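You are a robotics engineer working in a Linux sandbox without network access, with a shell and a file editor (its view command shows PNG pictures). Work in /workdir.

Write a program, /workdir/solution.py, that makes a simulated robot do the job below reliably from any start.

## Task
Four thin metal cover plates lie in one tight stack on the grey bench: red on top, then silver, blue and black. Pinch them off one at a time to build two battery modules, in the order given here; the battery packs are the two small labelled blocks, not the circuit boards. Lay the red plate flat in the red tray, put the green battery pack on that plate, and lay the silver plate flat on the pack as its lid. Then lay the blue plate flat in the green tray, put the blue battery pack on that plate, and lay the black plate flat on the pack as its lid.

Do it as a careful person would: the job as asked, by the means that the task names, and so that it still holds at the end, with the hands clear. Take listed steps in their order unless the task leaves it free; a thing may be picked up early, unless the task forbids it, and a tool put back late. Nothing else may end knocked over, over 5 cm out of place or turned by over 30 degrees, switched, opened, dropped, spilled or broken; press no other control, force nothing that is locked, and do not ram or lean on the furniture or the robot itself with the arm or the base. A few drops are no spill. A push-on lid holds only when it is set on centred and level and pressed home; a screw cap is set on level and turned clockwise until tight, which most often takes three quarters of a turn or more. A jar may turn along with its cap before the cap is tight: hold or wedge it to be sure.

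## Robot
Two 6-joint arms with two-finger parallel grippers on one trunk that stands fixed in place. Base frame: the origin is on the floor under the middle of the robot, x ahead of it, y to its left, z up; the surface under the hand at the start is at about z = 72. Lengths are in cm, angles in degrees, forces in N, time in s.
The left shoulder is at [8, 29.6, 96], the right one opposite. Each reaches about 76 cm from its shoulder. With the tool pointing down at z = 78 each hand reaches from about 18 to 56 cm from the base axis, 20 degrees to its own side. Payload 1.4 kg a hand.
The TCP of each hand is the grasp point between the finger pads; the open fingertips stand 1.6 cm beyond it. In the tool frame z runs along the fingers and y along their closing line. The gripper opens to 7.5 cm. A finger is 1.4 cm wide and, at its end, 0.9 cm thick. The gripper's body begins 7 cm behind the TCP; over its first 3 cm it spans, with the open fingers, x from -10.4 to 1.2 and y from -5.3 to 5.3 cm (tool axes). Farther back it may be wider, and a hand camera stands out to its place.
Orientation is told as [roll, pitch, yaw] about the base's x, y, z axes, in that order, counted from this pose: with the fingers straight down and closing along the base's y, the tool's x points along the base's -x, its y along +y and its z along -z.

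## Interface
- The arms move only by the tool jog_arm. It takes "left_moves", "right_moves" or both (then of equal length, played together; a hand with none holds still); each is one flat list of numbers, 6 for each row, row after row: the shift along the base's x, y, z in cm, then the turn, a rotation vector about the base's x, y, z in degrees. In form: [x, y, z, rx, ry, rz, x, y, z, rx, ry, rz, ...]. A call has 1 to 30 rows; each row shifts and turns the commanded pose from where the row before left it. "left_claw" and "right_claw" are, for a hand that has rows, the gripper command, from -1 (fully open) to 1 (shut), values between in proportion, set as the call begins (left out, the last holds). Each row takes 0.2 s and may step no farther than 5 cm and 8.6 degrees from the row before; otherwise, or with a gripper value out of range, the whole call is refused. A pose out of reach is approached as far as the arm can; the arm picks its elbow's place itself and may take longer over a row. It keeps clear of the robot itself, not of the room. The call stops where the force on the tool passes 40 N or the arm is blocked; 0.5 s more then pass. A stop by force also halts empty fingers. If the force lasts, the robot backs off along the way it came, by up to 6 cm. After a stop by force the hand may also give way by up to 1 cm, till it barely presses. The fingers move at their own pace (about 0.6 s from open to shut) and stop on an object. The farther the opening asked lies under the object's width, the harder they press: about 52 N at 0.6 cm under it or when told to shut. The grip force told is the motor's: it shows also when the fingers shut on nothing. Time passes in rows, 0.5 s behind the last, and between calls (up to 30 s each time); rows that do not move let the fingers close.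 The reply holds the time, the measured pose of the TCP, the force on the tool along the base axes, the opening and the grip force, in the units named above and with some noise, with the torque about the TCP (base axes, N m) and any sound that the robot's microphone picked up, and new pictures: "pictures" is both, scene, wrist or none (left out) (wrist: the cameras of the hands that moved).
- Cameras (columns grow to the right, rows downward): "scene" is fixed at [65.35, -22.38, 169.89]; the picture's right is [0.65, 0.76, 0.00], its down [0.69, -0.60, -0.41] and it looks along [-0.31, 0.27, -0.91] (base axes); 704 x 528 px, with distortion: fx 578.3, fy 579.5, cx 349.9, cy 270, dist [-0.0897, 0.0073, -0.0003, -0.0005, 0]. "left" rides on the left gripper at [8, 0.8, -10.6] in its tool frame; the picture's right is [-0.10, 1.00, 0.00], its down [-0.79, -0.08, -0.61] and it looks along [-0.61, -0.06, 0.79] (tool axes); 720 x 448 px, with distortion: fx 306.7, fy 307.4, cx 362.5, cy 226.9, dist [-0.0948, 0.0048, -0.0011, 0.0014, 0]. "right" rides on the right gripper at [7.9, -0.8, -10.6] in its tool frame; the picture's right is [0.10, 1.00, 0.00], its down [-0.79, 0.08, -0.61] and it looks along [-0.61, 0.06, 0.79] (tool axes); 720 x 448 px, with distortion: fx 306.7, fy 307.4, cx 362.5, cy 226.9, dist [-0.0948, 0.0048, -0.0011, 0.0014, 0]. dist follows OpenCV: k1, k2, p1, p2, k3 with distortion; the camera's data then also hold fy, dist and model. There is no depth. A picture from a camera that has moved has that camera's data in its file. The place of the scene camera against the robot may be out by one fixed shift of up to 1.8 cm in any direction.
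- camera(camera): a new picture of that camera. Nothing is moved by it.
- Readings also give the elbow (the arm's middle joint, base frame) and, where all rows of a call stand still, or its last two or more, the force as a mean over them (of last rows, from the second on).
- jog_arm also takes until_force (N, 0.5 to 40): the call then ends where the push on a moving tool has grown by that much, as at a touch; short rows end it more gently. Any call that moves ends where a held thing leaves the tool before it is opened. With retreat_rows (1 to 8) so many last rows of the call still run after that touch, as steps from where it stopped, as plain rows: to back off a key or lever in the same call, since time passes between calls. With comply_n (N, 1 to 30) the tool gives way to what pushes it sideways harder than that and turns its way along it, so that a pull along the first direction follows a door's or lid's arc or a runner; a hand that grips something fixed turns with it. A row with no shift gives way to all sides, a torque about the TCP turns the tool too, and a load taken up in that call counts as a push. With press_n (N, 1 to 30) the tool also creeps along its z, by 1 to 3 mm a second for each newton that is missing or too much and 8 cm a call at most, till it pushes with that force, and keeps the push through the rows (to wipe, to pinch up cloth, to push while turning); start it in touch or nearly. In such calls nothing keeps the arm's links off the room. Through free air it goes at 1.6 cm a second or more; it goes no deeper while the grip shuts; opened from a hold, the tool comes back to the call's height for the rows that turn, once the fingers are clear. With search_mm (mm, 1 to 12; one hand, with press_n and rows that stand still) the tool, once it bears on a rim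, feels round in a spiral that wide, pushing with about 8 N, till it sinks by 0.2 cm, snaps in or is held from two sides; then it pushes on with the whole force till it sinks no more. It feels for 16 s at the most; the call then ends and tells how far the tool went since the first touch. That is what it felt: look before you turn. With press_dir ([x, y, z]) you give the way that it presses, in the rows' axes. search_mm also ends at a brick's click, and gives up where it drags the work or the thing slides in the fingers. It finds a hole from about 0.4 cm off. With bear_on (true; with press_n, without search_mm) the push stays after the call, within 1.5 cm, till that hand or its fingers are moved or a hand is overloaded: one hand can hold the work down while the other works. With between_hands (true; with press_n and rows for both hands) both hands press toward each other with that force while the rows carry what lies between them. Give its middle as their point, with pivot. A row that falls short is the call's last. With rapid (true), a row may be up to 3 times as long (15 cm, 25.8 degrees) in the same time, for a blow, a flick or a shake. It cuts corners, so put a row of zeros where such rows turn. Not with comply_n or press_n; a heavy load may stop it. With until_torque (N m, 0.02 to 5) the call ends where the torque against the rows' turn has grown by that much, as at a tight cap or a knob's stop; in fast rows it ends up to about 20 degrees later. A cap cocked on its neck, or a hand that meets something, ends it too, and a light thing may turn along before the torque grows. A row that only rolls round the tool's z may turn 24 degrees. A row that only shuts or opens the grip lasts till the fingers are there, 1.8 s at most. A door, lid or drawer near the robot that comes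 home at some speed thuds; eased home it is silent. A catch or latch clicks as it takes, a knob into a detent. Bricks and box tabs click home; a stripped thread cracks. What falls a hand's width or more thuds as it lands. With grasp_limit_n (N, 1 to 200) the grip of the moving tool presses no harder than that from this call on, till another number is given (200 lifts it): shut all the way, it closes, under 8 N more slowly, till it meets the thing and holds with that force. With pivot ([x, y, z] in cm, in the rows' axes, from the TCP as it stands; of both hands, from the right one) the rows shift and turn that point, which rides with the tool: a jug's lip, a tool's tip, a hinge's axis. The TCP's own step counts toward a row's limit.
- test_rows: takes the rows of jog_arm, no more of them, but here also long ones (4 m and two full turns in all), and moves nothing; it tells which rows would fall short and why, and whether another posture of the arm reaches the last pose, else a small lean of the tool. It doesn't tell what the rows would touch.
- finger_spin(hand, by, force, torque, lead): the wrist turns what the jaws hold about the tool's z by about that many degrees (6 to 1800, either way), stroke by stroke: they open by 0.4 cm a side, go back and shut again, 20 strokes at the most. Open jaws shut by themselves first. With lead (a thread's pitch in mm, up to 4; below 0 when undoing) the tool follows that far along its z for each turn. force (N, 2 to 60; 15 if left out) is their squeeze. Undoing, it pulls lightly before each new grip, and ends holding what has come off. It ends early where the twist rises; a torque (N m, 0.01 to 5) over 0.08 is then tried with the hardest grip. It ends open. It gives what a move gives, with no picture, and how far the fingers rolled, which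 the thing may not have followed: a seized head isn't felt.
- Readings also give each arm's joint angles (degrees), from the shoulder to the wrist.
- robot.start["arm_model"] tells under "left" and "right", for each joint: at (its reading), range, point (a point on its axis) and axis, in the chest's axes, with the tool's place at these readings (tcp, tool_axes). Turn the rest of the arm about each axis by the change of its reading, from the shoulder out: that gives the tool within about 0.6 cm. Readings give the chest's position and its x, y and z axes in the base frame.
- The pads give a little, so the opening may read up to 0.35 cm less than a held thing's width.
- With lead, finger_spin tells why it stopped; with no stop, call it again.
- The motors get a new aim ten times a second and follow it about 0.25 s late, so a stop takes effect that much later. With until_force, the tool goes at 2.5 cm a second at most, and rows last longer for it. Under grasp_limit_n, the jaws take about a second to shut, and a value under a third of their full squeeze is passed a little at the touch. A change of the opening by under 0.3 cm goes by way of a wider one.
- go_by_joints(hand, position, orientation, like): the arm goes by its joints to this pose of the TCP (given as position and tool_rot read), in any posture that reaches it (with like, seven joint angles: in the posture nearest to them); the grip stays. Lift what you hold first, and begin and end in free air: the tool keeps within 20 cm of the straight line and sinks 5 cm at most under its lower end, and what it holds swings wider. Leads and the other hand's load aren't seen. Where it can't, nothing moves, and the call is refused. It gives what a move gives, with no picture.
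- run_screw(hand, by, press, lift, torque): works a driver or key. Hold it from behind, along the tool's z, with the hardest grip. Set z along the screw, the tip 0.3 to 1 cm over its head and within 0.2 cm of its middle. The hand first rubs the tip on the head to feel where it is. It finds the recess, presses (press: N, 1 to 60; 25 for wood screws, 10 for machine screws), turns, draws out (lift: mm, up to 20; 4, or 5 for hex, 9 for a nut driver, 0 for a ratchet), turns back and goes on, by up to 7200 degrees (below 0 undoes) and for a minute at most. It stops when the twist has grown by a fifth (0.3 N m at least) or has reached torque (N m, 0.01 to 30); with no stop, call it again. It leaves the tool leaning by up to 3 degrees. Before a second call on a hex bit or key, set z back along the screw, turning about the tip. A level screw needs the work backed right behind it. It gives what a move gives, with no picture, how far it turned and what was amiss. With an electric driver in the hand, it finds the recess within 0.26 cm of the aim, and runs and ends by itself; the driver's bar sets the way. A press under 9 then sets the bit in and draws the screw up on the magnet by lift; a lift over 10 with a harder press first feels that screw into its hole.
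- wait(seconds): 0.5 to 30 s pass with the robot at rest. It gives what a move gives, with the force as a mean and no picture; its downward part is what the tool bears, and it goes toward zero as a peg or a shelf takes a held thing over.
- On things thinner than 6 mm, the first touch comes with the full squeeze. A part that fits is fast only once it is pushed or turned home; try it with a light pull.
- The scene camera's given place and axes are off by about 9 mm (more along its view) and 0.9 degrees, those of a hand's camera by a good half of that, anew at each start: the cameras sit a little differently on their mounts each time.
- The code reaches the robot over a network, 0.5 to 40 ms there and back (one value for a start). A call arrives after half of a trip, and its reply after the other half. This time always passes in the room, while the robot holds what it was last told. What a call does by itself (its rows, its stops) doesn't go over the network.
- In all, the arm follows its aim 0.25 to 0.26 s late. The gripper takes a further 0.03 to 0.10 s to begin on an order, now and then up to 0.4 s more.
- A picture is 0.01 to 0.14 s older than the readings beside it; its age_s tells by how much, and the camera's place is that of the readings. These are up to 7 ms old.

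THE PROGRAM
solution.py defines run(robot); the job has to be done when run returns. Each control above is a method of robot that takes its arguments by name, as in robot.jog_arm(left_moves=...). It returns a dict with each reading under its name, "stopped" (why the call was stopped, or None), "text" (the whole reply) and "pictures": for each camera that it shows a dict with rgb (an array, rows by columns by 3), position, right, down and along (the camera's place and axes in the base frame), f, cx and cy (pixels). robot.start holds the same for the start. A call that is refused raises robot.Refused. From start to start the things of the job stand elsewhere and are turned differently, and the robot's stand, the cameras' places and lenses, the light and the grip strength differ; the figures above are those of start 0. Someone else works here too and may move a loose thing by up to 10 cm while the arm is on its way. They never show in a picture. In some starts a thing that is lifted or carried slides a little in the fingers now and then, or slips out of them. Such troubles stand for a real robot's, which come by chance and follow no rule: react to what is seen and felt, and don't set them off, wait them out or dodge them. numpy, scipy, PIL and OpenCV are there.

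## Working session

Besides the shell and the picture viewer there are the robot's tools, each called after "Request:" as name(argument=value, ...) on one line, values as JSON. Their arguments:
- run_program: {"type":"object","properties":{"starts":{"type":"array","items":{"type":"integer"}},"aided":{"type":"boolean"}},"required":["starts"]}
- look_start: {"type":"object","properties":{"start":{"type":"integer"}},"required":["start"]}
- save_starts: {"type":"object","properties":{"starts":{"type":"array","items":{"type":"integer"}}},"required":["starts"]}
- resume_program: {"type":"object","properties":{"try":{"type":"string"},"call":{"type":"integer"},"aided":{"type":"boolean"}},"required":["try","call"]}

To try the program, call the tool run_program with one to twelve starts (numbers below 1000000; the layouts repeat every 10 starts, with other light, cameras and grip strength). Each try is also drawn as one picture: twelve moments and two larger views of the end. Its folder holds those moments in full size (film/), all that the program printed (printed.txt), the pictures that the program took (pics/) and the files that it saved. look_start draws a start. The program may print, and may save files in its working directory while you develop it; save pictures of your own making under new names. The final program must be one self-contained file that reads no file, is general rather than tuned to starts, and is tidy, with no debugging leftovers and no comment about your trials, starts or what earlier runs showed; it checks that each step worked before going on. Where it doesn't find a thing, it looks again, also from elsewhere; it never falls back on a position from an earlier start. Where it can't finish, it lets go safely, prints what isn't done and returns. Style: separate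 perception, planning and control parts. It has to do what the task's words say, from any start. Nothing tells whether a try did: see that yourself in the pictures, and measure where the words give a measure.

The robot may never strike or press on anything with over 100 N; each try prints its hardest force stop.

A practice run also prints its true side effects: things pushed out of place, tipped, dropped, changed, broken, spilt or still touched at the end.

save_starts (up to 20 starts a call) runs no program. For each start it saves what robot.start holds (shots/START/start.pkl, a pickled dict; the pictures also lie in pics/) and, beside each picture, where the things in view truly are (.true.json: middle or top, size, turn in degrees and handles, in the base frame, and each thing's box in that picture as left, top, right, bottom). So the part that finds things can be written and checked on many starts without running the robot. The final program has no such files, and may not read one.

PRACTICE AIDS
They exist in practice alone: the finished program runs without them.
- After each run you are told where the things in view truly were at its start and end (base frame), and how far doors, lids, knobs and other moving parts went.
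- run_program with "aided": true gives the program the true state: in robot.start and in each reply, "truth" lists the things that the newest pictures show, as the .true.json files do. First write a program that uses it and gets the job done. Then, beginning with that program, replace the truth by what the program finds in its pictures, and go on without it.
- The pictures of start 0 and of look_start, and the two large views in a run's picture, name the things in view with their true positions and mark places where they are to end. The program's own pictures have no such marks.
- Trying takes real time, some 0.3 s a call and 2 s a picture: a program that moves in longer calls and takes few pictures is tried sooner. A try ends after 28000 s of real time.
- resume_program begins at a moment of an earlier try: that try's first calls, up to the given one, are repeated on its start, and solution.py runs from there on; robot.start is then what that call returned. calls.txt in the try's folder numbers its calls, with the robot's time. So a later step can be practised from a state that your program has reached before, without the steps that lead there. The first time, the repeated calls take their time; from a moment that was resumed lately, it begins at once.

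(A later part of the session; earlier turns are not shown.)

```bash
cd /workdir; cat src/30_outlines.py src/40_calibration.py
```

```text
# ---------------------------------------------------------------------------
# Perception: finding a thing in a picture and fitting its outline
# ---------------------------------------------------------------------------

def ring(length, width, radius, height, middle=(0.0, 0.0)):
    """Corners of a level rectangle with rounded corners."""
    angles = np.radians(np.linspace(0, 90, 4) + np.arange(0, 360, 90)[:, None])
    x = np.array([[1], [-1], [-1], [1]]) * (length / 2 - radius) + radius * np.cos(angles)
    y = np.array([[1], [1], [-1], [-1]]) * (width / 2 - radius) + radius * np.sin(angles)
    return np.c_[x.ravel() + middle[0], y.ravel() + middle[1], np.full(x.size, height)]


class Profiles:
    """Colours along lines that cross an outline from within, in steps of half a pixel."""

    PADDING = 5

    def __init__(self, view, pixels, normals, reach):
        steps = np.arange(-2 * (reach + self.PADDING), 2 * (reach + self.PADDING) + 1) / 2
        self.colours = view.colours(pixels[:, None] + normals[:, None] * steps[:, None])
        self.offsets = self.at(steps[None], 0)[0]

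    def at(self, values, shift):
        """For each place on the lines, the value that many pixels farther out."""
        first = int(2 * (self.PADDING + shift))
        return values[:, first:values.shape[1] - 4 * self.PADDING + first]

    def drop(self, values):
        return self.at(values, -1) - self.at(values, 1)


def colour_edge(profiles, colour):
    """Strength of the edge at which a colour ends, and where such an edge is plausible."""
    values, pure = chroma(profiles.colours, colour), purity(profiles.colours, colour)
    plausible = (profiles.at(pure, -3) > 1) & (profiles.at(values, 3) < 0.35 * profiles.at(values, -3))
    return profiles.drop(values), plausible & (profiles.drop(values) > 0.025)


def body_edge(profiles, colour):
    """The same, but without a say where the colour goes on beyond the outline."""
    strength, plausible = colour_edge(profiles, colour)
    goes_on = (purity(profiles.colours, colour) > 1).mean(1) > 0.8
    return np.where(goes_on[:, None] & ~plausible.any(1, keepdims=True), np.nan, strength), plausible


def label_edge(profiles, colour):
    """The same for the edge of a dark label or seam on a coloured ground."""
    values, pure = chroma(profiles.colours, colour), purity(profiles.colours, colour)
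    plausible = (profiles.at(pure, 2) > 1) & (profiles.at(values, -2) < 0.5 * profiles.at(values, 2))
    return -profiles.drop(values), plausible & (profiles.drop(values) < -0.02)


def face_edge(profiles, colour):
    """The same for the first sharp change, of whatever colour, at which a plate's smooth face ends."""
    colours = sum(np.roll(profiles.colours, shift, 0) for shift in (-1, 0, 1)) / 3
    change = np.linalg.norm(np.roll(colours, -2, 1) - np.roll(colours, 2, 1), axis=2)
    step, roughness = profiles.at(change, 0), np.maximum(profiles.at(change, -3), profiles.at(change, -4))
    plausible = (profiles.at(purity(colours, colour), -3) > 1) & (step > 2 * roughness + 0.04)
    return step, plausible & (step >= profiles.at(change, -0.5)) & (step >= profiles.at(change, 0.5))


@dataclass(frozen=True, eq=False)
class Shape:
    """A kind of thing: the convex contours that show, the turns that change its look, and how wide
    the fingers open for it."""

    name: str
    size: tuple
    contours: tuple
    opening: float = FULL_OPENING
    turns: tuple = (0,)

    @property
    def body(self):
        length, width, height = self.size
        return np.vstack([ring(length, width, 0.05, 0.0), ring(length, width, 0.05, height)])

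    def lowest_corner(self, pose):
        corners = pose @ self.body
        return corners[corners[:, 2].argmin()]

    def footprint(self, margin=0.0, spacing=0.3):
        """A grid of points on the underside."""
        xs, ys = (np.linspace(-extent / 2 - margin, extent / 2 + margin, int(extent / spacing) + 2)
                  for extent in self.size[:2])
        return np.array(list(product(xs, ys, [0.0])))


TRAY = Shape("tray", (20.0, 13.0, 2.5),
             ((np.vstack([ring(19.67, 12.67, 0.9, 0.0), ring(20.0, 13.0, 1.0, 2.2)]), colour_edge),))
PACK = Shape("pack", (7.0, 3.8, 2.2),
             ((np.vstack([ring(6.9, 3.7, 0.3, 0.65), ring(6.9, 3.7, 0.3, 2.05)]), body_edge),
              (ring(4.35, 2.8, 0.02, 2.2, (0.6, 0)), label_edge)), opening=6.4, turns=(0, 180))
PACK_ON_SIDE = Shape("pack", (7.0, 2.2, 3.8),
                     ((ring(6.7, 1.5, 0.2, 3.75, (0, 0.27)), body_edge),
                      (ring(6.0, 0.4, 0.02, 3.8, (0, -0.68)), label_edge)), opening=4.4, turns=(0, 180))
PLATE = Shape("plate", (8.0, 5.0, 0.2), ((ring(7.7, 4.75, 0.05, 0.2), face_edge),), opening=6.2)
GREY_RIM = 0.16


def outline(view, pose, corners, spacing=3.0):
    """Evenly spaced points on the outline of a convex solid: in its own axes, as pixels, and normals."""
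    local = view.pose.inverse @ pose @ corners
    if local[:, 2].min() < 1:
        return np.zeros((0, 3)), np.zeros((0, 2)), np.zeros((0, 2))
    flat = local[:, :2] / local[:, 2:]
    first = cv2.convexHull(flat.astype(np.float32), returnPoints=False)[:, 0]
    last = np.roll(first, -1)
    ends = np.r_[0, np.cumsum(np.linalg.norm(flat[first] - flat[last], axis=1))]
    count = int(np.clip(ends[-1] * view.focal[0] / spacing, 40, 200))
    along = np.interp((np.arange(count) + 0.5) / count * ends[-1], ends, np.arange(len(ends)))
    first, last, share = first[along.astype(int)], last[along.astype(int)], along % 1
    share = share * local[first, 2] / (share * local[first, 2] + (1 - share) * local[last, 2])
    runs = corners[last] - corners[first]
    points = corners[first] + share[:, None] * runs
    pixels = view.project(pose @ points)
    tangents = view.project(pose @ (points + 1e-3 * runs)) - pixels
    tangents /= np.linalg.norm(tangents, axis=1, keepdims=True) + 1e-12
    return points, pixels, np.c_[tangents[:, 1], -tangents[:, 0]]


def find_edges(view, pixels, normals, cue, colour, reach):
    """How far out along each normal the edge lies (not a number if nowhere), and which are in view."""
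    profiles = Profiles(view, pixels, normals, reach)
    strength, plausible = cue(profiles, colour)
    score = np.where(plausible, np.sqrt(np.abs(strength)), 0) * np.exp(-0.5 * (profiles.offsets / reach) ** 2)
    rows = np.arange(len(pixels))
    best = np.clip(np.nan_to_num(score).argmax(1), 1, len(profiles.offsets) - 2)
    before, peak, after = (strength[rows, best + step] for step in (-1, 0, 1))
    fraction = np.clip(0.5 * (after - before) / np.maximum(2 * peak - before - after, 1e-6), -1, 1)
    offsets = np.where(score[rows, best] > 0, profiles.offsets[best] + fraction / 2, np.nan)
    return offsets, np.isfinite(strength[:, np.abs(profiles.offsets) <= 2]).all(1)


def share_in_view(view, shape, pose):
    """The share of a thing's outline that nothing would hide."""
    pixels = outline(view, pose, shape.contours[0][0])[1]
    return np.isfinite(view.colours(pixels[None])[0, :, 0]).mean() if len(pixels) else 0.0


@dataclass
class Sighting:
    """A fitted outline. For a twist t of the pose, |matrix @ t - misfit| tells how ill it would fit."""

    pose: Pose
    in_camera: Pose
    matrix: np.ndarray
    misfit: np.ndarray
    visible: float
    support: float
    surprise: float


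def fit_outline(view, shape, colour, guess, covariance, sigmas=2):
    """Moves a guessed pose, as far as its covariance allows, until the contours lie on the edges.
    The edge of a grey face may show on either side of the plate's bare rim."""
    prior = np.linalg.inv(covariance)
    twist, ceiling = np.zeros(6), 45
    rim = GREY_RIM * view.focal[0] / np.linalg.norm(guess.p - view.pose.p) if colour in GREYS else 0.0
    for _ in range(8):
        pose = guess @ Pose.of_twist(twist)
        slopes, offsets, visible = [], [], []
        for corners, cue in shape.contours:
            points, pixels, normals = outline(view, pose, corners)
            if not len(points):
                return None
            moved = [view.project(pose @ Pose.of_twist(step) @ points) for step in 0.01 * np.eye(6)]
            slopes.append(np.einsum("knc,nc->nk", (moved - pixels) / 0.01, normals))
            spread = np.sqrt(np.median(np.einsum("nk,kl,nl->n", slopes[-1], covariance, slopes[-1])))
            reach = int(np.clip(sigmas * spread, 3, ceiling))
            found, seen = find_edges(view, pixels + rim / 2 * normals, normals, cue, colour, reach + int(rim / 2))
            offsets.append(found)
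            visible.append(seen)
        slopes, offsets, visible = np.vstack(slopes), np.concatenate(offsets), np.concatenate(visible)
        found = np.isfinite(offsets)
        if found.sum() < 12:
            return None
        slopes, offsets, step = slopes[found], offsets[found], np.zeros(6)
        scale = max(0.5, reach / 4)
        for _ in range(5):
            on_rim = np.clip(offsets - slopes @ step, -rim / 2, rim / 2) * 0.85
            weights = 24 / len(found) / (scale ** 2 + (offsets - on_rim - slopes @ step) ** 2)
            step = np.linalg.solve(slopes.T * weights @ slopes + prior,
                                   slopes.T * weights @ (offsets - on_rim) - prior @ twist)
        twist += step
        ceiling = max(3, int(0.62 * reach))
    pose, misfit = guess @ Pose.of_twist(twist), offsets - on_rim - slopes @ step
    blur_bias = np.r_[np.sqrt(weights), 1 / (0.4 + rim / 2)]
    system = np.vstack([np.c_[slopes, misfit] * np.sqrt(weights)[:, None], np.zeros(7)])
    reduced = np.linalg.qr(np.c_[blur_bias, system], mode="r")[1:7, 1:]
    support = np.count_nonzero((np.abs(misfit) < 1.3) & visible[found]) / max(visible.sum(), 1)
    return Sighting(pose, view.pose.inverse @ pose, reduced[:, :6], reduced[:, 6],
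                    visible.mean(), support, twist @ prior @ twist)


def box(x, y, length, width):
    return (np.abs(x) < length / 2) & (np.abs(y) < width / 2)


def patterns(shape, x, y):
    """Weights, over a top view of the shape, for its colour, for edges along y, and for any edge."""
    length, width, _ = shape.size
    inside = box(x, y, length - 0.5, width - 0.5)
    around = box(x, y, length + 2.4, width + 2.4) & ~box(x, y, length + 0.8, width + 0.8)
    parts = [[(0.6, inside), (-0.4, around)]]
    if shape is PACK:
        parts = [[(0.45, inside & ~box(x, y, 4.6, 3.0)), (-0.3, box(x, y, 3.4, 2.4)), (-0.25, around)]]
    if shape is PLATE:
        ends = box(np.abs(x) - length / 2 + 0.1, y, 0.5, width - 0.8)
        sides = box(x, np.abs(y) - width / 2 + 0.1, length - 0.8, 0.5)
        face = box(x, y, length - 1.6, width - 1.6)
        parts = [[(0.4, inside), (-0.1, around)], [(0.3, ends), (-0.3, sides)], [(-0.3, face)]]
    return [sum(weight * region / region.sum() for weight, region in part).astype(np.float32) for part in parts]


def edge_map(colours):
    """Sharp edges as complex numbers of a size up to 1, whose angle is twice that of the edge's normal."""
    smooth = cv2.GaussianBlur(colours, (3, 3), 0)
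    gradients = cv2.Sobel(smooth, -1, 1, 0) + 1j * cv2.Sobel(smooth, -1, 0, 1)
    squares = np.nan_to_num((gradients ** 2).sum(2) / 64)
    squares = cv2.blur(squares.real, (5, 5)) + 1j * cv2.blur(squares.imag, (5, 5))
    return squares / (np.abs(squares) + 0.035 ** 2)


def search(view, shape, colour, height, area, count):
    """Scores and poses at which a level thing at that height is likeliest to be, within an area."""
    cell = 0.5 if shape is TRAY else 0.24
    half = int((np.hypot(*shape.size[:2]) / 2 + 2) / cell)
    grid = level_grid(area + [-half * cell, half * cell], cell / 2, height + 0.8 * shape.size[2])
    colours = view.colours(view.project(grid))
    match = np.nan_to_num(np.clip(2 * (purity(colours, colour) - 1), -1, 1))[::2, ::2]
    edges = edge_map(colours)[::2, ::2]
    u, v = np.meshgrid(*[np.arange(-half, half + 1) * cell] * 2)
    yaws, scores = np.arange(0, 180, 7.5), []
    for turn in np.exp(-1j * np.radians(yaws)):
        local = (u + 1j * v) * turn
        features = match, (edges * turn ** 2).real, np.abs(edges)
        scores.append(sum(cv2.filter2D(feature.astype(np.float32), -1, weights)
                          for feature, weights in zip(features, patterns(shape, local.real, local.imag))))
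    scores, grid = np.array(scores)[:, half:-half, half:-half], grid[::2, ::2][half:-half, half:-half]
    found = []
    for _ in range(count):
        yaw, row, column = best = np.unravel_index(scores.argmax(), scores.shape)
        if scores[best] > 0.25:
            found.append((scores[best], Pose.level(*grid[row, column, :2], height, yaws[yaw])))
        scores[:, np.linalg.norm(grid - grid[row, column], axis=2) < 0.5 * shape.size[1]] = 0
    return found


# ---------------------------------------------------------------------------
# Perception: calibrating the arms and cameras from the fitted outlines
# ---------------------------------------------------------------------------

class Unknowns:
    """A block of errors to be estimated, with the covariance that they have beforehand."""

    def __init__(self, covariance):
        self.covariance, self.information = covariance, np.linalg.inv(covariance)
        self.errors = np.zeros(len(covariance))
        self.index = None


class Landmark(Unknowns):
    """The pose of a thing for as long as it stays put."""

    def __init__(self, anchor, covariance):
        super().__init__(covariance)
        self.anchor = anchor

    @property
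    def pose(self):
        return self.anchor @ Pose.of_twist(self.errors)


class SceneCameraModel(Unknowns):
    def __init__(self, picture):
        super().__init__(np.diag([1.0, 1.0, 1.0, 0.8, 0.8, 0.8]) ** 2)
        self.nominal = reported_pose(picture)

    def camera(self, _joints):
        """The camera's pose, and the twist that each error gives it."""
        return self.nominal @ Pose.of_twist(self.errors), twist_axes(self.nominal.R)


class ArmModel(Unknowns):
    """Where a hand and its camera truly are: the joints are offset and sag, the mounts are off."""

    JOINTS, STAND, MOUNT = slice(0, 9), slice(9, 15), slice(15, 21)

    def __init__(self, start, side):
        offsets, sag = [1.0, 1.5, 1.5, 4.0, 1.5, 3.0], [0.6, 0.6, 0.6]
        stand, mount = [2.0, 1.0, 1.0, 1.2, 1.2, 1.2], [0.3, 0.3, 0.3, 0.35, 0.35, 0.35]
        super().__init__(np.diag(offsets + sag + stand + mount) ** 2)
        self.chain = Chain(start, side)
        self.shoulder = Pose(self.chain.points[0])
        self.nominal_mount = self.chain.read_hand(start).inverse @ reported_pose(start["pictures"][side])

    @property
    def stand(self):
        return self.shoulder @ Pose.of_twist(self.errors[self.STAND]) @ self.shoulder.inverse

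    @property
    def mount(self):
        return self.nominal_mount @ Pose.of_twist(self.errors[self.MOUNT])

    def deflection(self, joints):
        """Maps the joints' errors to the angles by which the joints stand off their readings."""
        levers = self.chain.forward(joints)[1][2]
        return np.c_[np.eye(6), np.diag(levers)[:, 1:4]]

    def hand(self, joints):
        return self.stand @ self.chain.forward(joints + self.deflection(joints) @ self.errors[self.JOINTS])[0]

    def camera(self, joints):
        """The camera's pose, and the twist that each error gives it."""
        deflection, stand = self.deflection(joints), self.stand
        hand, jacobian = self.chain.forward(joints + deflection @ self.errors[self.JOINTS])
        hand = stand @ hand
        camera = hand @ self.mount
        by_joints = twist_transfer(camera.p - hand.p) @ twist_axes(stand.R) @ jacobian @ deflection
        return camera, np.c_[by_joints, twist_transfer(camera.p - self.shoulder.p), twist_axes(camera.R)]

    def joints_for(self, hand):
        """The joint readings at which the hand is truly there; None if the arm is too short."""
        angles = self.chain.inverse(self.stand.inverse @ hand)
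        if angles is None:
            return None
        unsagged = angles - self.errors[:6]
        return angles - self.deflection(unsagged) @ self.errors[self.JOINTS]


@dataclass
class Observation:
    model: Unknowns
    joints: np.ndarray
    landmark: Landmark
    in_camera: Pose
    matrix: np.ndarray
    misfit: np.ndarray


class Calibration:
    """A robust least-squares estimate of all camera, arm and landmark errors from all sightings."""

    PLAY = np.diag([0.06, 0.06, 0.06, 0.15, 0.15, 0.15]) ** 2

    def __init__(self, start):
        self.blocks, self.observations, self.covariance = [], [], np.zeros((0, 0))
        self.models = {side: self.include(ArmModel(start, side)) for side in SIDES}
        self.models["scene"] = self.include(SceneCameraModel(start["pictures"]["scene"]))

    def include(self, block):
        block.index = len(self.covariance) + np.arange(len(block.errors))
        self.blocks.append(block)
        self.covariance = block_diag(self.covariance, block.covariance)
        return block

    def place(self, view):
        """Gives a view the present estimate of its camera's pose."""
        model = self.models[view.camera]
        view.pose, jacobian = model.camera(view.joints)
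        view.doubt = jacobian @ self.covariance[np.ix_(model.index, model.index)] @ jacobian.T + self.PLAY

    @staticmethod
    def leverage(camera, pose):
        """Maps a twist of the camera to the twist by which a thing seems to move."""
        return -twist_axes(pose.R.T) @ twist_transfer(pose.p - camera.p)

    def linearise(self, model, joints, landmark):
        """The landmark's pose in the camera's axes, its change with the errors, and their indices."""
        camera, jacobian = model.camera(joints)
        pose = landmark.pose
        slopes = np.c_[self.leverage(camera, pose) @ jacobian, np.eye(6)]
        return camera.inverse @ pose, slopes, np.r_[model.index, landmark.index]

    def doubt(self, view, landmark):
        """Covariance of the pose in which the landmark should show in this view."""
        _, slopes, index = self.linearise(self.models[view.camera], view.joints, landmark)
        leverage = self.leverage(view.pose, landmark.pose)
        return slopes @ self.covariance[np.ix_(index, index)] @ slopes.T + leverage @ self.PLAY @ leverage.T

    def fits(self, view, landmark, sighting):
        """Whether the errors that are still in doubt can account for where the landmark was sighted."""
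        residual = sighting.matrix @ (sighting.pose.inverse @ landmark.pose).twist - sighting.misfit
        spread = np.eye(6) + sighting.matrix @ self.doubt(view, landmark) @ sighting.matrix.T
        return residual @ np.linalg.solve(spread, residual) < 25

    def add(self, view, landmark, sighting):
        play = sighting.matrix @ self.leverage(view.pose, sighting.pose)
        whiten = np.linalg.inv(np.linalg.cholesky(np.eye(6) + play @ self.PLAY @ play.T))
        self.observations.append(Observation(self.models[view.camera], view.joints, landmark,
                                             sighting.in_camera, whiten @ sighting.matrix,
                                             whiten @ sighting.misfit))
        self.improve(trusted=self.observations[-1])
        self.improve()
        self.place(view)

    def improve(self, trusted=None):
        """One Gauss-Newton step in which ill-fitting observations, but for a trusted one, count little."""
        information = block_diag(*(block.information for block in self.blocks))
        gradient = information @ np.concatenate([block.errors for block in self.blocks])
        for seen in self.observations:
            in_camera, slopes, index = self.linearise(seen.model, seen.joints, seen.landmark)
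            residual = seen.matrix @ (seen.in_camera.inverse @ in_camera).twist - seen.misfit
            slopes = seen.matrix @ slopes
            weight = 1 if seen is trusted else 1 / (1 + residual @ residual / 12)
            information[np.ix_(index, index)] += weight * slopes.T @ slopes
            gradient[index] += weight * slopes.T @ residual
        self.covariance = np.linalg.inv(information)
        step = self.covariance @ gradient
        for block in self.blocks:
            block.errors = block.errors - step[block.index]
```

```bash
cd /workdir; cat src/70_control.py src/80_handling.py
```

```text
# ---------------------------------------------------------------------------
# Control
# ---------------------------------------------------------------------------

class Arm:
    """Moves one hand to true poses, aiming each joint beyond its goal by what friction holds it back."""

    FRICTION = np.array([0.25, 0.65, 0.45, 0.3, 0.2, 0.2])
    GIVE = 0.05
    OBSTRUCTED = 0.7
    SHOULDER = np.array([0.0, 1.0, 0.0, 0.0, 0.0, 0.0])

    def __init__(self, robot, model):
        self.robot, self.model, self.chain, self.side = robot, model, model.chain, model.chain.side
        self.read(robot.start)
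        self.aim, self.adrift = self.joints, True
        self.lag, self.lag_joints, self.landings = np.zeros(6), np.zeros(6), 0

    def read(self, reading):
        self.reading = reading
        self.joints = self.chain.read_joints(reading)
        self.opening = reading[self.side + "_opening"]
        self.squeeze = reading[self.side + "_grasp_force"]

    def tool_at(self, joints):
        return self.chain.forward(joints)[0] @ Chain.TOOL_IN_HAND

    @property
    def hand(self):
        return self.model.hand(self.joints)

    @property
    def holds(self):
        return self.squeeze > 4 and self.opening > 1.5

    def joints_for(self, hand):
        joints = self.model.joints_for(hand)
        if joints is None or (joints < self.chain.limits[:, 0]).any() or (joints > self.chain.limits[:, 1]).any():
            raise Setback(f"a pose is out of the {self.side} arm's reach")
        return joints

    def jog(self, rows, **options):
        """Plays rows; tells what was amiss, if anything."""
        try:
            self.read(self.robot.jog_arm(**{self.side + "_moves": np.ravel(rows).tolist()}, **options))
        except self.robot.Refused as refusal:
            return str(refusal)
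        return self.reading["stopped"] or "out of reach" in self.reading["text"] and "out of reach"

    def send(self, aims, **options):
        """Commands these joint angles one after the other."""
        rows = []
        for aim in aims:
            step = self.tool_at(self.aim).step_to(self.tool_at(aim))
            count = int(max(np.linalg.norm(step[:3]) / 4.8, np.linalg.norm(step[3:]) / 8.3)) + 1
            rows += [step / count] * count
            self.aim = aim
        for first in range(0, len(rows), 30):
            held = self.holds
            fault = self.jog(rows[first:first + 30], **options)
            if fault:
                self.aim, self.adrift = self.joints, True
                raise Setback(f"the {self.side} arm stopped: {fault}")
            if held and not self.holds and not options:
                raise Setback(f"the {self.side} hand lost its load")

    def anchor(self):
        """Sets the robot's commanded pose outright, which is not known at the start and after a stop."""
        hand = self.chain.forward(self.aim)[0]
        yaw, pitch, roll = Rotation.from_matrix(hand.R).as_euler("ZYX", degrees=True)
        with suppress(self.robot.Refused):
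            self.read(self.robot.go_by_joints(hand=self.side, position=self.tool_at(self.aim).p.tolist(),
                                              orientation=[roll, pitch, yaw], like=np.insert(self.aim, 2, 0).tolist()))
            self.adrift = bool(self.reading["stopped"])

    def aims_along(self, path, speed):
        """Aims that ease along a path of joint angles at up to that many cm, or twice the degrees, a row."""
        tools = [self.tool_at(joints) for joints in path]
        steps = np.array([before.step_to(after) for before, after in zip(tools, tools[1:])])
        efforts = np.max([np.linalg.norm(steps[:, :3], axis=1), np.linalg.norm(steps[:, 3:], axis=1) / 2.2,
                          np.abs(np.diff(path, axis=0)).max(1) / 2], axis=0)
        marks = np.r_[0, np.cumsum(efforts + 1e-6)]
        shares = (1 - np.cos(np.linspace(0, np.pi, int(1.57 * marks[-1] / speed) + 4))) / 2
        joints = np.transpose([np.interp(shares * marks[-1], marks, angles) for angles in np.transpose(path)])
        senses = np.clip(np.diff(joints, axis=0) / np.diff(shares)[:, None] / 0.6, -1, 1)
        return list(joints[1:] + self.FRICTION * senses)

    def follow(self, path):
        """Swings along a path of joint angles; the straighter the elbow gets, the longer it takes to settle."""
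        aims = self.aims_along(path, speed=4.5)
        self.send(aims + aims[-1:] * int(np.interp(min(joints[2] for joints in path), (30, 55), (12, 1))))

    def line(self, start, goal):
        """Joint angles along the straight line between two poses."""
        step = start.step_to(goal)
        return [self.joints_for(Pose(start.p + share * step[:3], rotation(share * step[3:]) @ start.R))
                for share in np.linspace(0, 1, 6)]

    def slide(self, *goals):
        """Goes through poses along straight lines, the last at a gentler pace."""
        aims = []
        for start, goal in zip((self.hand, *goals), goals):
            aims += self.aims_along(self.line(start, goal), speed=1.2 if goal is goals[-1] else 2.5)
        self.send(aims + aims[-1:])

    def hop(self, goal):
        """Rises 2 cm over a pose and comes down on it, always alike, so that the joints lag alike."""
        joints = self.joints_for(goal)
        rise = self.joints_for(goal.raised(2)) - joints
        if not self.landings or np.abs(joints - self.lag_joints).max() > 8:
            self.lag, self.landings = -self.FRICTION * np.clip(rise / 0.6, -1, 1), 0
        self.lag_joints = joints
        low = joints + self.lag
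        top = low + rise - 1.2 * self.SHOULDER
        clear = self.aim + rise / 2 - 1.2 * self.SHOULDER
        descent = [low + share * rise for share in (0.75, 0.5, 0.25, 0, 0, 0)]
        self.send([clear, top, top, *descent, low - 0.65 * self.lag])
        return joints - self.joints

    def land(self, goal, higher, lower):
        """Hops onto a pose, learning the lag, until the hand rests no more than so much higher or lower.
        It gives up where something seems to hold the hand up."""
        held_up = 0
        for _ in range(20):
            shortfall = self.hop(goal)
            self.landings += 1
            self.lag = self.lag + shortfall * max(1 / self.landings, 0.25)
            height = self.hand.p[2] - goal.p[2]
            if -lower < height < higher and self.hand.distance(goal) < 0.28:
                return
            held_up = held_up + 1 if height > higher else 0
            if held_up > 4 or height > self.OBSTRUCTED:
                break
        self.landings = 0
        raise Setback(f"the {self.side} hand does not settle")

    def feel_down(self):
        """Lowers the hand, by the shoulder alone, until something bears it; tells how far the arm gives."""
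        step = 0.55 * self.SHOULDER / abs(self.chain.forward(self.joints)[1][2, 1])
        for _ in range(4):
            before = self.hand
            self.send([self.aim + step] * 2)
            if self.hand.p[2] > before.p[2] - 0.15:
                return self.GIVE * (self.aim - self.joints - self.FRICTION) @ self.SHOULDER
        raise Setback(f"the {self.side} hand felt nothing beneath it")

    def rub(self, shift):
        """Moves the hand by this shift, aiming farther by what it will lag, while the shoulder bears down."""
        goal = self.hand.shifted(shift * (1 + 0.5 / np.linalg.norm(shift)))
        aims = self.aims_along(self.line(self.hand, goal), speed=0.6)
        self.send([aim + 0.9 * self.SHOULDER for aim in aims + aims[-1:]])

    def relax(self):
        """Takes the push off the shoulder."""
        self.send([self.aim + self.SHOULDER * (self.joints - self.aim - 0.3)] * 2)

    def lift(self, height):
        """Rises from a touch, at first by the shoulder alone so as to drag nothing along."""
        goal = self.hand.raised(height)
        self.send([self.aim + self.SHOULDER * (self.joints - self.aim - angle) for angle in (0.5, 1.0, 1.5)])
        self.slide(goal)

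    def set_opening(self, opening):
        claw = float(np.clip(1 - 2 * opening / FULL_OPENING, -1, 1))
        self.send([self.aim], **{self.side + "_claw": claw})


@dataclass
class Load:
    """What a hand holds, how, and where it came from."""

    thing: Thing
    grip: Grip
    origin: Pose


class Worker:
    """Looks at things, takes them and sets them down, with one arm at a time."""

    PARKED = {"left": Pose.level(30, 48, BENCH_Z + 18, 30), "right": Pose.level(30, -48, BENCH_Z + 18, -30)}

    def __init__(self, robot, world, planner):
        self.robot, self.world, self.planner = robot, world, planner
        self.arms = {side: Arm(robot, world.calibration.models[side]) for side in SIDES}
        self.tip_errors = {side: [] for side in SIDES}
        self.deeper = 0.0
        self.arm = self.load = None

    def get_ready(self):
        """Parks both arms."""
        for arm in self.arms.values():
            self.arm = arm
            self.park()

    def rise(self):
        """Brings the working hand into free air, and its commanded pose in order."""
        if self.arm.hand.p[2] < CARRY_Z - 0.6:
            self.arm.lift(CARRY_Z + 1 - self.arm.hand.p[2])
        if self.arm.adrift:
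            self.arm.anchor()

    def go(self, side, hand):
        """Brings a hand there over the top of all things, with the other arm out of the way."""
        arm = self.arms[side]
        if self.arm is not arm:
            self.park()
        self.arm = arm
        self.rise()
        shunned = [thing.pose.p for thing in self.world.known if self.load and thing.shape is not TRAY]
        arm.follow(self.planner.route(side, arm.joints, arm.joints_for(hand), shunned))

    def park(self):
        if self.arm:
            self.go(self.arm.side, self.PARKED[self.arm.side])
            self.arm = None

    def survey(self):
        """The scene camera's view, with both arms out of it."""
        self.park()
        view = View("scene", self.robot.camera(camera="scene")["pictures"]["scene"])
        self.world.calibration.place(view)
        return view

    def look(self):
        """The working hand's view, made true by the trays in it."""
        arm = self.arm
        view = View(arm.side, self.robot.camera(camera=arm.side)["pictures"][arm.side], arm.joints)
        self.world.calibration.place(view)
        solids = hand_solids(arm.opening)
        if self.load:
            solids.append(self.load.grip.holding.inverse @ self.load.thing.shape.body)
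        self.world.watch_trays(view.behind([arm.hand @ solid for solid in solids], 20), arm.hand)
        self.world.calibration.place(view)
        return view.behind([arm.hand @ solid for solid in solids], 7)

    def sight(self, thing):
        """Brings the thing's pose up to date; one that is not about where it was has to be found anew."""
        before = thing.pose
        seen = self.world.update(self.look(), thing)
        change = before.step_to(thing.pose)
        if not seen or np.linalg.norm(change[:3]) > 1.5 or np.linalg.norm(change[3:]) > 10:
            thing.whereabouts = area_around(thing.pose.p, 4 if seen else 11)
            if before.distance(thing.pose) > 1.5:
                self.planner.tried[thing].clear()
            raise Setback(f"{thing} is not where it was")

    def tip_error(self):
        """By how much the hand is taken to be higher than it is, as far as it has been felt."""
        return np.median(self.tip_errors[self.arm.side] or [-0.1])

    def approach(self, thing, side, offset, opening):
        """Comes down, looking, to just over a pose in the thing's axes."""
        hand = thing.pose @ offset
        self.go(side, hand.raised(max(CARRY_Z + 1.5 - hand.p[2], 3.5)))
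        self.planner.tried[thing].append((side, offset))
        self.arm.set_opening(opening)
        self.sight(thing)
        self.arm.slide((thing.pose @ offset).raised(2.5))
        self.sight(thing)

    def touch(self, thing, tip, hand, error):
        """Sets one fingertip on the thing; returns a measure of how high over its top the tip is taken to be."""
        arm = self.arm
        arm.set_opening(2 * abs(tip[1]))
        goal = (thing.pose @ hand).raised(error)
        arm.slide(goal.raised(1.2), goal.raised(0.1))
        give, joints = arm.feel_down(), arm.joints
        arm.lift(1.2)
        return lambda: (thing.pose.inverse @ arm.model.hand(joints) @ tip)[2] + give - thing.shape.size[2]

    def felt_pose(self, plate, grip):
        """The pose for closing on the plate, made true by touching its face with each finger."""
        right, left = self.planner.touches(plate, grip)
        right_error = self.touch(plate, *right, self.tip_error())
        left_error = self.touch(plate, *left, right_error())
        if abs(right_error() - self.tip_error()) > 0.25:
            right_error = self.touch(plate, *right, right_error())
        self.arm.set_opening(plate.shape.opening)
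        self.sight(plate)
        slope, error = np.polyfit([right[0][1], left[0][1]], [right_error(), left_error()], 1)
        if abs(slope) > 0.07:
            raise Setback(f"{plate} does not feel as it looks")
        self.tip_errors[self.arm.side].append(error)
        return plate.pose @ grip.closing.raised(error) @ Pose(R=attitude(0, 0, np.degrees(slope)))

    def pinch(self, plate, grip):
        """Closes the fingers on the edges of a plate, above whatever it lies on. If the hand drifts up
        or down as they close, it starts over and allows for that."""
        arm, stacked, allowance = self.arm, self.world.plate_under(plate), 0.0
        goal = self.felt_pose(plate, grip).raised(-self.deeper if stacked else -0.02)
        for tolerance in (0.06, 0.06, 0.08, 0.12):
            arm.land(goal.raised(allowance), higher=0.035, lower=0.03 if stacked else 0.1)
            arm.set_opening(plate.shape.size[1] - 0.3)
            drift = arm.hand.p[2] - goal.p[2]
            if not arm.holds:
                self.deeper = min(self.deeper + 0.02 * bool(stacked), 0.06)
                break
            if drift < tolerance + 0.01 and (drift > -tolerance or not stacked):
                return True
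            allowance = np.clip(allowance - 0.6 * drift, -0.05, 0.05)
            arm.set_opening(plate.shape.opening)
        return False

    def clasp(self, thing, grip):
        """Closes the fingers on the sides of a thing that leaves room for them."""
        arm = self.arm
        if not self.tip_errors[arm.side] and len(self.world.firm_spots(thing, thing.pose)):
            error = self.touch(thing, *self.planner.touches(thing, grip)[0], self.tip_error())
            arm.set_opening(thing.shape.opening)
            self.sight(thing)
            self.tip_errors[arm.side].append(error())
        play = 0.17 if thing.shape is PLATE else 0.3
        arm.land((thing.pose @ grip.closing).raised(self.tip_error()), higher=play, lower=play)
        arm.set_opening(thing.shape.size[1] - 0.5)
        return abs(arm.opening - thing.shape.size[1]) < 0.45

    def left_behind(self, plate, thoroughly):
        """Whether the plate that lay under the load still shows in its place or, at a thorough look, near it."""
        if self.world.face_shows(self.look(), plate):
            return True
        if thoroughly:
            self.go(self.arm.side, self.planner.standoff(self.arm.side, self.arm.hand.raised(1), 6.5))
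        return thoroughly and self.world.seek(self.look(), plate, area_around(plate.pose.p, 9))

    def take(self, thing, grip):
        """Grips the thing and lifts it, and it alone, to the carrying height."""
        self.approach(thing, grip.side, grip.closing, thing.shape.opening)
        arm, under = self.arm, self.world.plate_under(thing)
        if not (self.pinch(thing, grip) if grip.shallow else self.clasp(thing, grip)) or not arm.holds:
            raise Setback(f"the fingers did not close well on {thing}")
        origin = thing.pose
        along, _, up = origin.inverse @ arm.hand.p - grip.closing.p
        holding = grip.holding.shifted([along, 0, up])
        self.load = Load(thing, replace(grip, holding=holding, spin=arm.joints[5]), origin)
        self.world.lift(thing)
        arm.lift(max(CARRY_Z - origin.p[2], 1.5) + 4 * np.sin(np.radians(origin.tilt)))
        if under and grip.shallow and not self.left_behind(under, thoroughly=len(self.planner.tried[thing]) > 1):
            self.deeper = max(self.deeper - 0.02, -0.06)
            raise Setback(f"{under} did not stay behind")
        self.planner.tried[thing].clear()

    def over(self, goal):
        """The hand's poses with the load at the carrying height over a goal, and at that goal."""
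        cost, goal = self.planner.facing(self.load.grip, goal)
        if np.isinf(cost):
            raise Setback(f"the place for {self.load.thing} is out of reach")
        hand = goal @ self.load.grip.holding
        return hand.raised(max(CARRY_Z - goal.p[2], 1.5)), hand

    def preview(self, under, offset, grip):
        """Looks at what is to bear a thing, from where the hand will hide it as it brings that.
        Tells whether it is where expected; if not, it has to be uncovered first."""
        self.go(grip.side, (self.planner.facing(grip, under.pose @ offset)[1] @ grip.holding).raised(4.5))
        self.arm.set_opening(FULL_OPENING)
        if self.world.load(under):
            return self.world.update(self.look(), under)
        self.sight(under)
        return True

    def carry(self, under, offset):
        """Brings the load up to its place on another thing, following that if it has been moved."""
        for sideways in (0, 6.5, -6.5):
            before, side = under.pose, self.arm.side
            self.go(side, self.planner.standoff(side, self.over(before @ offset)[0], sideways))
            view = self.look()
            if (under.shape is TRAY or self.world.update(view, under)) and before.distance(under.pose) < 2.5:
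                return
        under.whereabouts = area_around(under.pose.p, 11)
        raise Setback(f"{under} is not where it was")

    def lower(self, goal):
        """Lowers the load at a goal until it is borne."""
        arm = self.arm
        above, hand = self.over(goal)
        if above.distance(arm.hand) > 9 or np.linalg.norm(arm.hand.step_to(above)[3:]) > 20:
            self.go(arm.side, above)
        arm.slide(above, hand.raised(1.0))
        arm.slide(hand.raised(0.1))
        arm.feel_down()
        arm.relax()

    def set_down(self, goal):
        """Lays the load at a goal, lets go, and looks how it lies."""
        arm, thing = self.arm, self.load.thing
        self.lower(goal)
        self.world.put(thing, self.world.rest(thing, arm.hand @ self.load.grip.holding.inverse))
        self.let_go()
        arm.lift(4.5)
        arm.set_opening(FULL_OPENING)
        self.sight(thing)

    def tip_over(self, goal):
        """Sets the load on one edge and draws the fingers off along its faces, so that it settles flat."""
        self.lower(goal)
        self.load.thing.whereabouts = area_around(self.arm.hand.p, 4.5)
        self.let_go()
        self.arm.slide(self.arm.hand @ Pose().raised(3.5))

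    def let_go(self):
        self.arm.set_opening(self.load.thing.shape.size[1] + (0.6 if self.load.grip.shallow else 1.2))
        self.load = None

    def drag(self, thing, side, offset, end):
        """Slides the thing, by the fingertips on its top, to where it can be gripped."""
        self.approach(thing, side, offset, 0.6)
        arm, start = self.arm, (thing.pose @ offset).raised(self.tip_error())
        arm.slide(start.raised(0.2))
        arm.feel_down()
        if arm.hand.p[2] > start.p[2] + 0.55:
            raise Setback(f"the fingers did not get down to {thing}")
        thing.whereabouts = area_around(end.p, 4)
        arm.rub((end @ offset).p - (thing.pose @ offset).p)
        arm.lift(5)
        self.planner.tried[thing].clear()

    def recover(self):
        """Frees the hand after a setback: a load goes back whence it came, a lost one is noted."""
        arm, load = self.arm, self.load
        if load and arm.holds:
            try:
                self.rise()
                self.set_down(load.origin)
            except Setback as setback:
                print(setback)
        if self.load:
            load.thing.whereabouts = area_around(arm.hand.p, 9.5)
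            self.let_go()
        elif arm and arm.hand.p[2] < CARRY_Z - 0.6:
            arm.set_opening(min(arm.opening + 1.2, FULL_OPENING))
```

```bash
cd /workdir; cat runs/042_start241/printed.txt; ls runs/042_start241 runs/042_start241/film; ls runs/042_start241/pics | wc -l; cat dev/rp.py dev/q1.py dev/load.py
```

```text
the right hand does not settle
the right arm stopped: stopped in row 30 (right hand): the held thing left the tool; the commanded pose is now the measured one
the red tray is not where it was
the red tray is not where it was
the red tray is not where it was
the red tray is not where it was
the red tray is not where it was
the red tray is not where it was
the red tray is not where it was
the red tray is not where it was
the red tray is not where it was
the red tray is not where it was
the red tray is not where it was
the red tray is not where it was
Not done: the blue pack on the blue plate.
Not done: the black plate on the blue pack.
runs/042_start241:
calls.txt
film
film.png
pics
printed.txt
solution.py

runs/042_start241/film:
00_0s.png
01_33s.png
02_78s.png
03_100s.png
04_147s.png
05_188s.png
06_269s.png
07_339s.png
08_471s.png
09_593s.png
10_777s.png
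11_820s.png
170
exec(open('/workdir/dev/load.py').read())
def pic(f):
    d=json.load(open(f)); d['rgb']=cv2.imread(f[:-4]+'png')[:,:,::-1].copy(); return d
def replay_start(run,ref):
    st=rec(ref)['start']
    return st
def views_of(run,st):
    chains={s:Chain(st,s) for s in SIDES}
    mounts={s:chains[s].read_hand(st).inverse@reported_pose(st['pictures'][s]) for s in SIDES}
    for f in sorted(glob.glob(f'/workdir/runs/{run}/pics/*.json')):
        n,cam=os.path.basename(f)[:-5].split('_')[:2]
        if n=='000' or 'true' in cam: continue
        p=pic(f); j=None
        if cam!='scene': j=chains[cam].inverse(reported_pose(p)@mounts[cam].inverse)
        yield int(n),View(cam,p,j),p['rgb']
def trace(W):
    import functools
    G=globals(); LAST={}
    fo=G['fit_outline']
    def f2(*a):
        LAST['s']=fo(*a); return LAST['s']
    G['fit_outline']=f2
    tr,sk,bf=World.track,World.seek,World.best_fit
    def track(w,v,t,**k):
        r=tr(w,v,t,**k); s=LAST.get('s')
        if r is not None and not (r and s.support>.8 and t.shape is TRAY) and W.verbose: print('   track',t,r,'vis %.2f sup %.2f sur %.0f'%(s.visible,s.support,s.surprise) if s else '',t.pose.p,'yaw %.0f tilt %.0f'%(t.pose.yaw,t.pose.tilt))
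        return r
    def best(w,v,t,g):
        LAST['f']=bf(w,v,t,g); return LAST['f']
    def seek(w,v,t,a):
        r=sk(w,v,t,a); f=LAST['f']
        if W.verbose: print('   seek',t,r,'merit %.2f vis %.2f at %s yaw %.0f tilt %.0f'%(f.merit,f.sighting.visible,f.pose.p,f.pose.yaw,f.pose.tilt) if f else '')
        return r
    World.track,World.seek,World.best_fit=track,seek,best
    W.verbose=True
exec(open('/workdir/dev/rp.py').read())
run='026_start206'; st=shot(206); W=World(st); trace(W); W.verbose=False
ims=[]
for n,v,rgb in views_of(run,st):
    W.calibration.place(v)
    if v.camera=='scene':
        if n<10:
            for t in W.trays.values(): W.seek(v,t,BENCH_AREA)
        continue
    if 40<n<400 and n%2: continue
    hand=W.calibration.models[v.camera].hand(v.joints)
    op=0.6 if n in (474,485,496,507,518,529,540,542) else 7.5
    v=v.behind([hand@s for s in hand_solids(op)],7)
    W.watch_trays(v,hand)
    if n==415:
        pl=W.plates['blue']; pl.stacked_on=(); pl.layer=10; pk=W.packs['blue']; pk.layer=11
        print(W.seek(v,pk,area_around(W.trays['green'].pose.p,12)),pk.pose.p)
        bl=W.plates['black']; bl.layer=12
    if n==421 or n==418:
        W.put(pl,Pose.level(*pk.pose.p[:2],72.4,pk.pose.yaw)); W.put(pk,Pose.level(*pk.pose.p[:2],72.6,pk.pose.yaw))
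    if n>=454:
        W.verbose=True; print(n)
        print('  pack',W.track(v,pk),pk.pose.p)
        if not bl.known: W.seek(v,bl,area_around(np.array([49.7,-16.5,72]),8))
        else:
            if not W.update(v,bl): print('  LOST')
        if bl.known: ims.append(crop(v,bl.pose.p,110,380,annotated(type('V',(),dict(rgb=rgb,hidden=v.hidden,pose=v.pose,project=v.project,focal=v.focal))(),W)))
        if n>=490: break
show(ims,4)
import glob,pickle,os,json,sys
import numpy as np, cv2
np.set_printoptions(precision=2,suppress=True,linewidth=200)
SRC=''.join(open(f).read() for f in sorted(glob.glob('/workdir/src/[0-9]*.py')))
open('/tmp/sol_src.py','w').write(SRC)
exec(compile(SRC,'/tmp/sol_src.py','exec'))
def shot(s): return pickle.load(open(f'/workdir/shots/{s}/start.pkl','rb'))
def show(ims,cols=2,name='a'):
    ims=list(ims); H=max(i.shape[0] for i in ims); W=max(i.shape[1] for i in ims)
    ims=[cv2.copyMakeBorder(i,0,H-i.shape[0],0,W-i.shape[1],0) for i in ims]
    while len(ims)%cols: ims.append(np.zeros_like(ims[0]))
    cv2.imwrite(f'/workdir/pics/{name}.png',np.vstack([np.hstack(ims[k:k+cols]) for k in range(0,len(ims),cols)])[:,:,::-1])
def draw(im,v,shape,pose,col=(255,255,0)):
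    for c,_ in shape.contours:
        for p in outline(v,pose,c)[1]:
            if 0<=p[0]<im.shape[1]-1 and 0<=p[1]<im.shape[0]-1: im[int(p[1]+.5),int(p[0]+.5)]=col
def rec(run):
    r=pickle.load(open(f'/workdir/runs/{run}/rec.pkl','rb'))
    for f in sorted(glob.glob(f'/workdir/runs/{run}/views*.pkl')): r['views']+=pickle.load(open(f,'rb'))
    return r
def getview(run,V):
    if 'png' in V['pic']: rgb=cv2.imdecode(V['pic']['png'],1)
    else:
        fs=[f for f in glob.glob(f"/workdir/runs/{run}/pics/*_{V['cam']}.json") if np.abs(np.array(json.load(open(f))['position'])-V['pic']['position']).max()<.012]
        if not fs: return None
        rgb=cv2.imread(fs[0][:-4]+'png')[:,:,::-1].copy()
    v=View(V['cam'],dict(V['pic'],rgb=rgb),V['joints']); v.pose=Pose.of_twist(V['pose']); v.doubt=V['doubt']; v.rgb=rgb
    return v
def crop(v,p,half=80,size=280,im=None):
    c=v.project(np.array(p)); return cv2.resize(cv2.getRectSubPix(v.rgb if im is None else im,(2*half,2*half),(float(c[0]),float(c[1]))),(size,size),interpolation=cv2.INTER_CUBIC)
def world_of(r,V):
    st=dict(r['start']); W=World(st)
    for t in W.things:
        if str(t) in V['things']:
            if str(t) in V.get('side',()): t.shape=PACK_ON_SIDE
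            tw,layer,ns=V['things'][str(t)]; W.put(t,Pose.of_twist(tw)); t.layer=layer
            if not ns: t.stacked_on=()
    return W
def gv(run,r,i):
    V=r['views'][i]; v=getview(run,V)
    if 'hidden' in V: v.hidden=cv2.imdecode(V['hidden'],0)
    return v,world_of(r,V),V
def annotated(v,W,hid=True):
    im=v.rgb.copy()
    if hid: cv2.drawContours(im,cv2.findContours(v.hidden,cv2.RETR_LIST,cv2.CHAIN_APPROX_NONE)[0],-1,(255,0,255),1)
    for t in W.known: draw(im,v,t.shape,t.pose)
    return im
```

Request:
save_starts(starts=[241])

```text
shots/241: start.pkl, pics/000_scene.true.json, pics/000_right.true.json, pics/000_left.true.json
```

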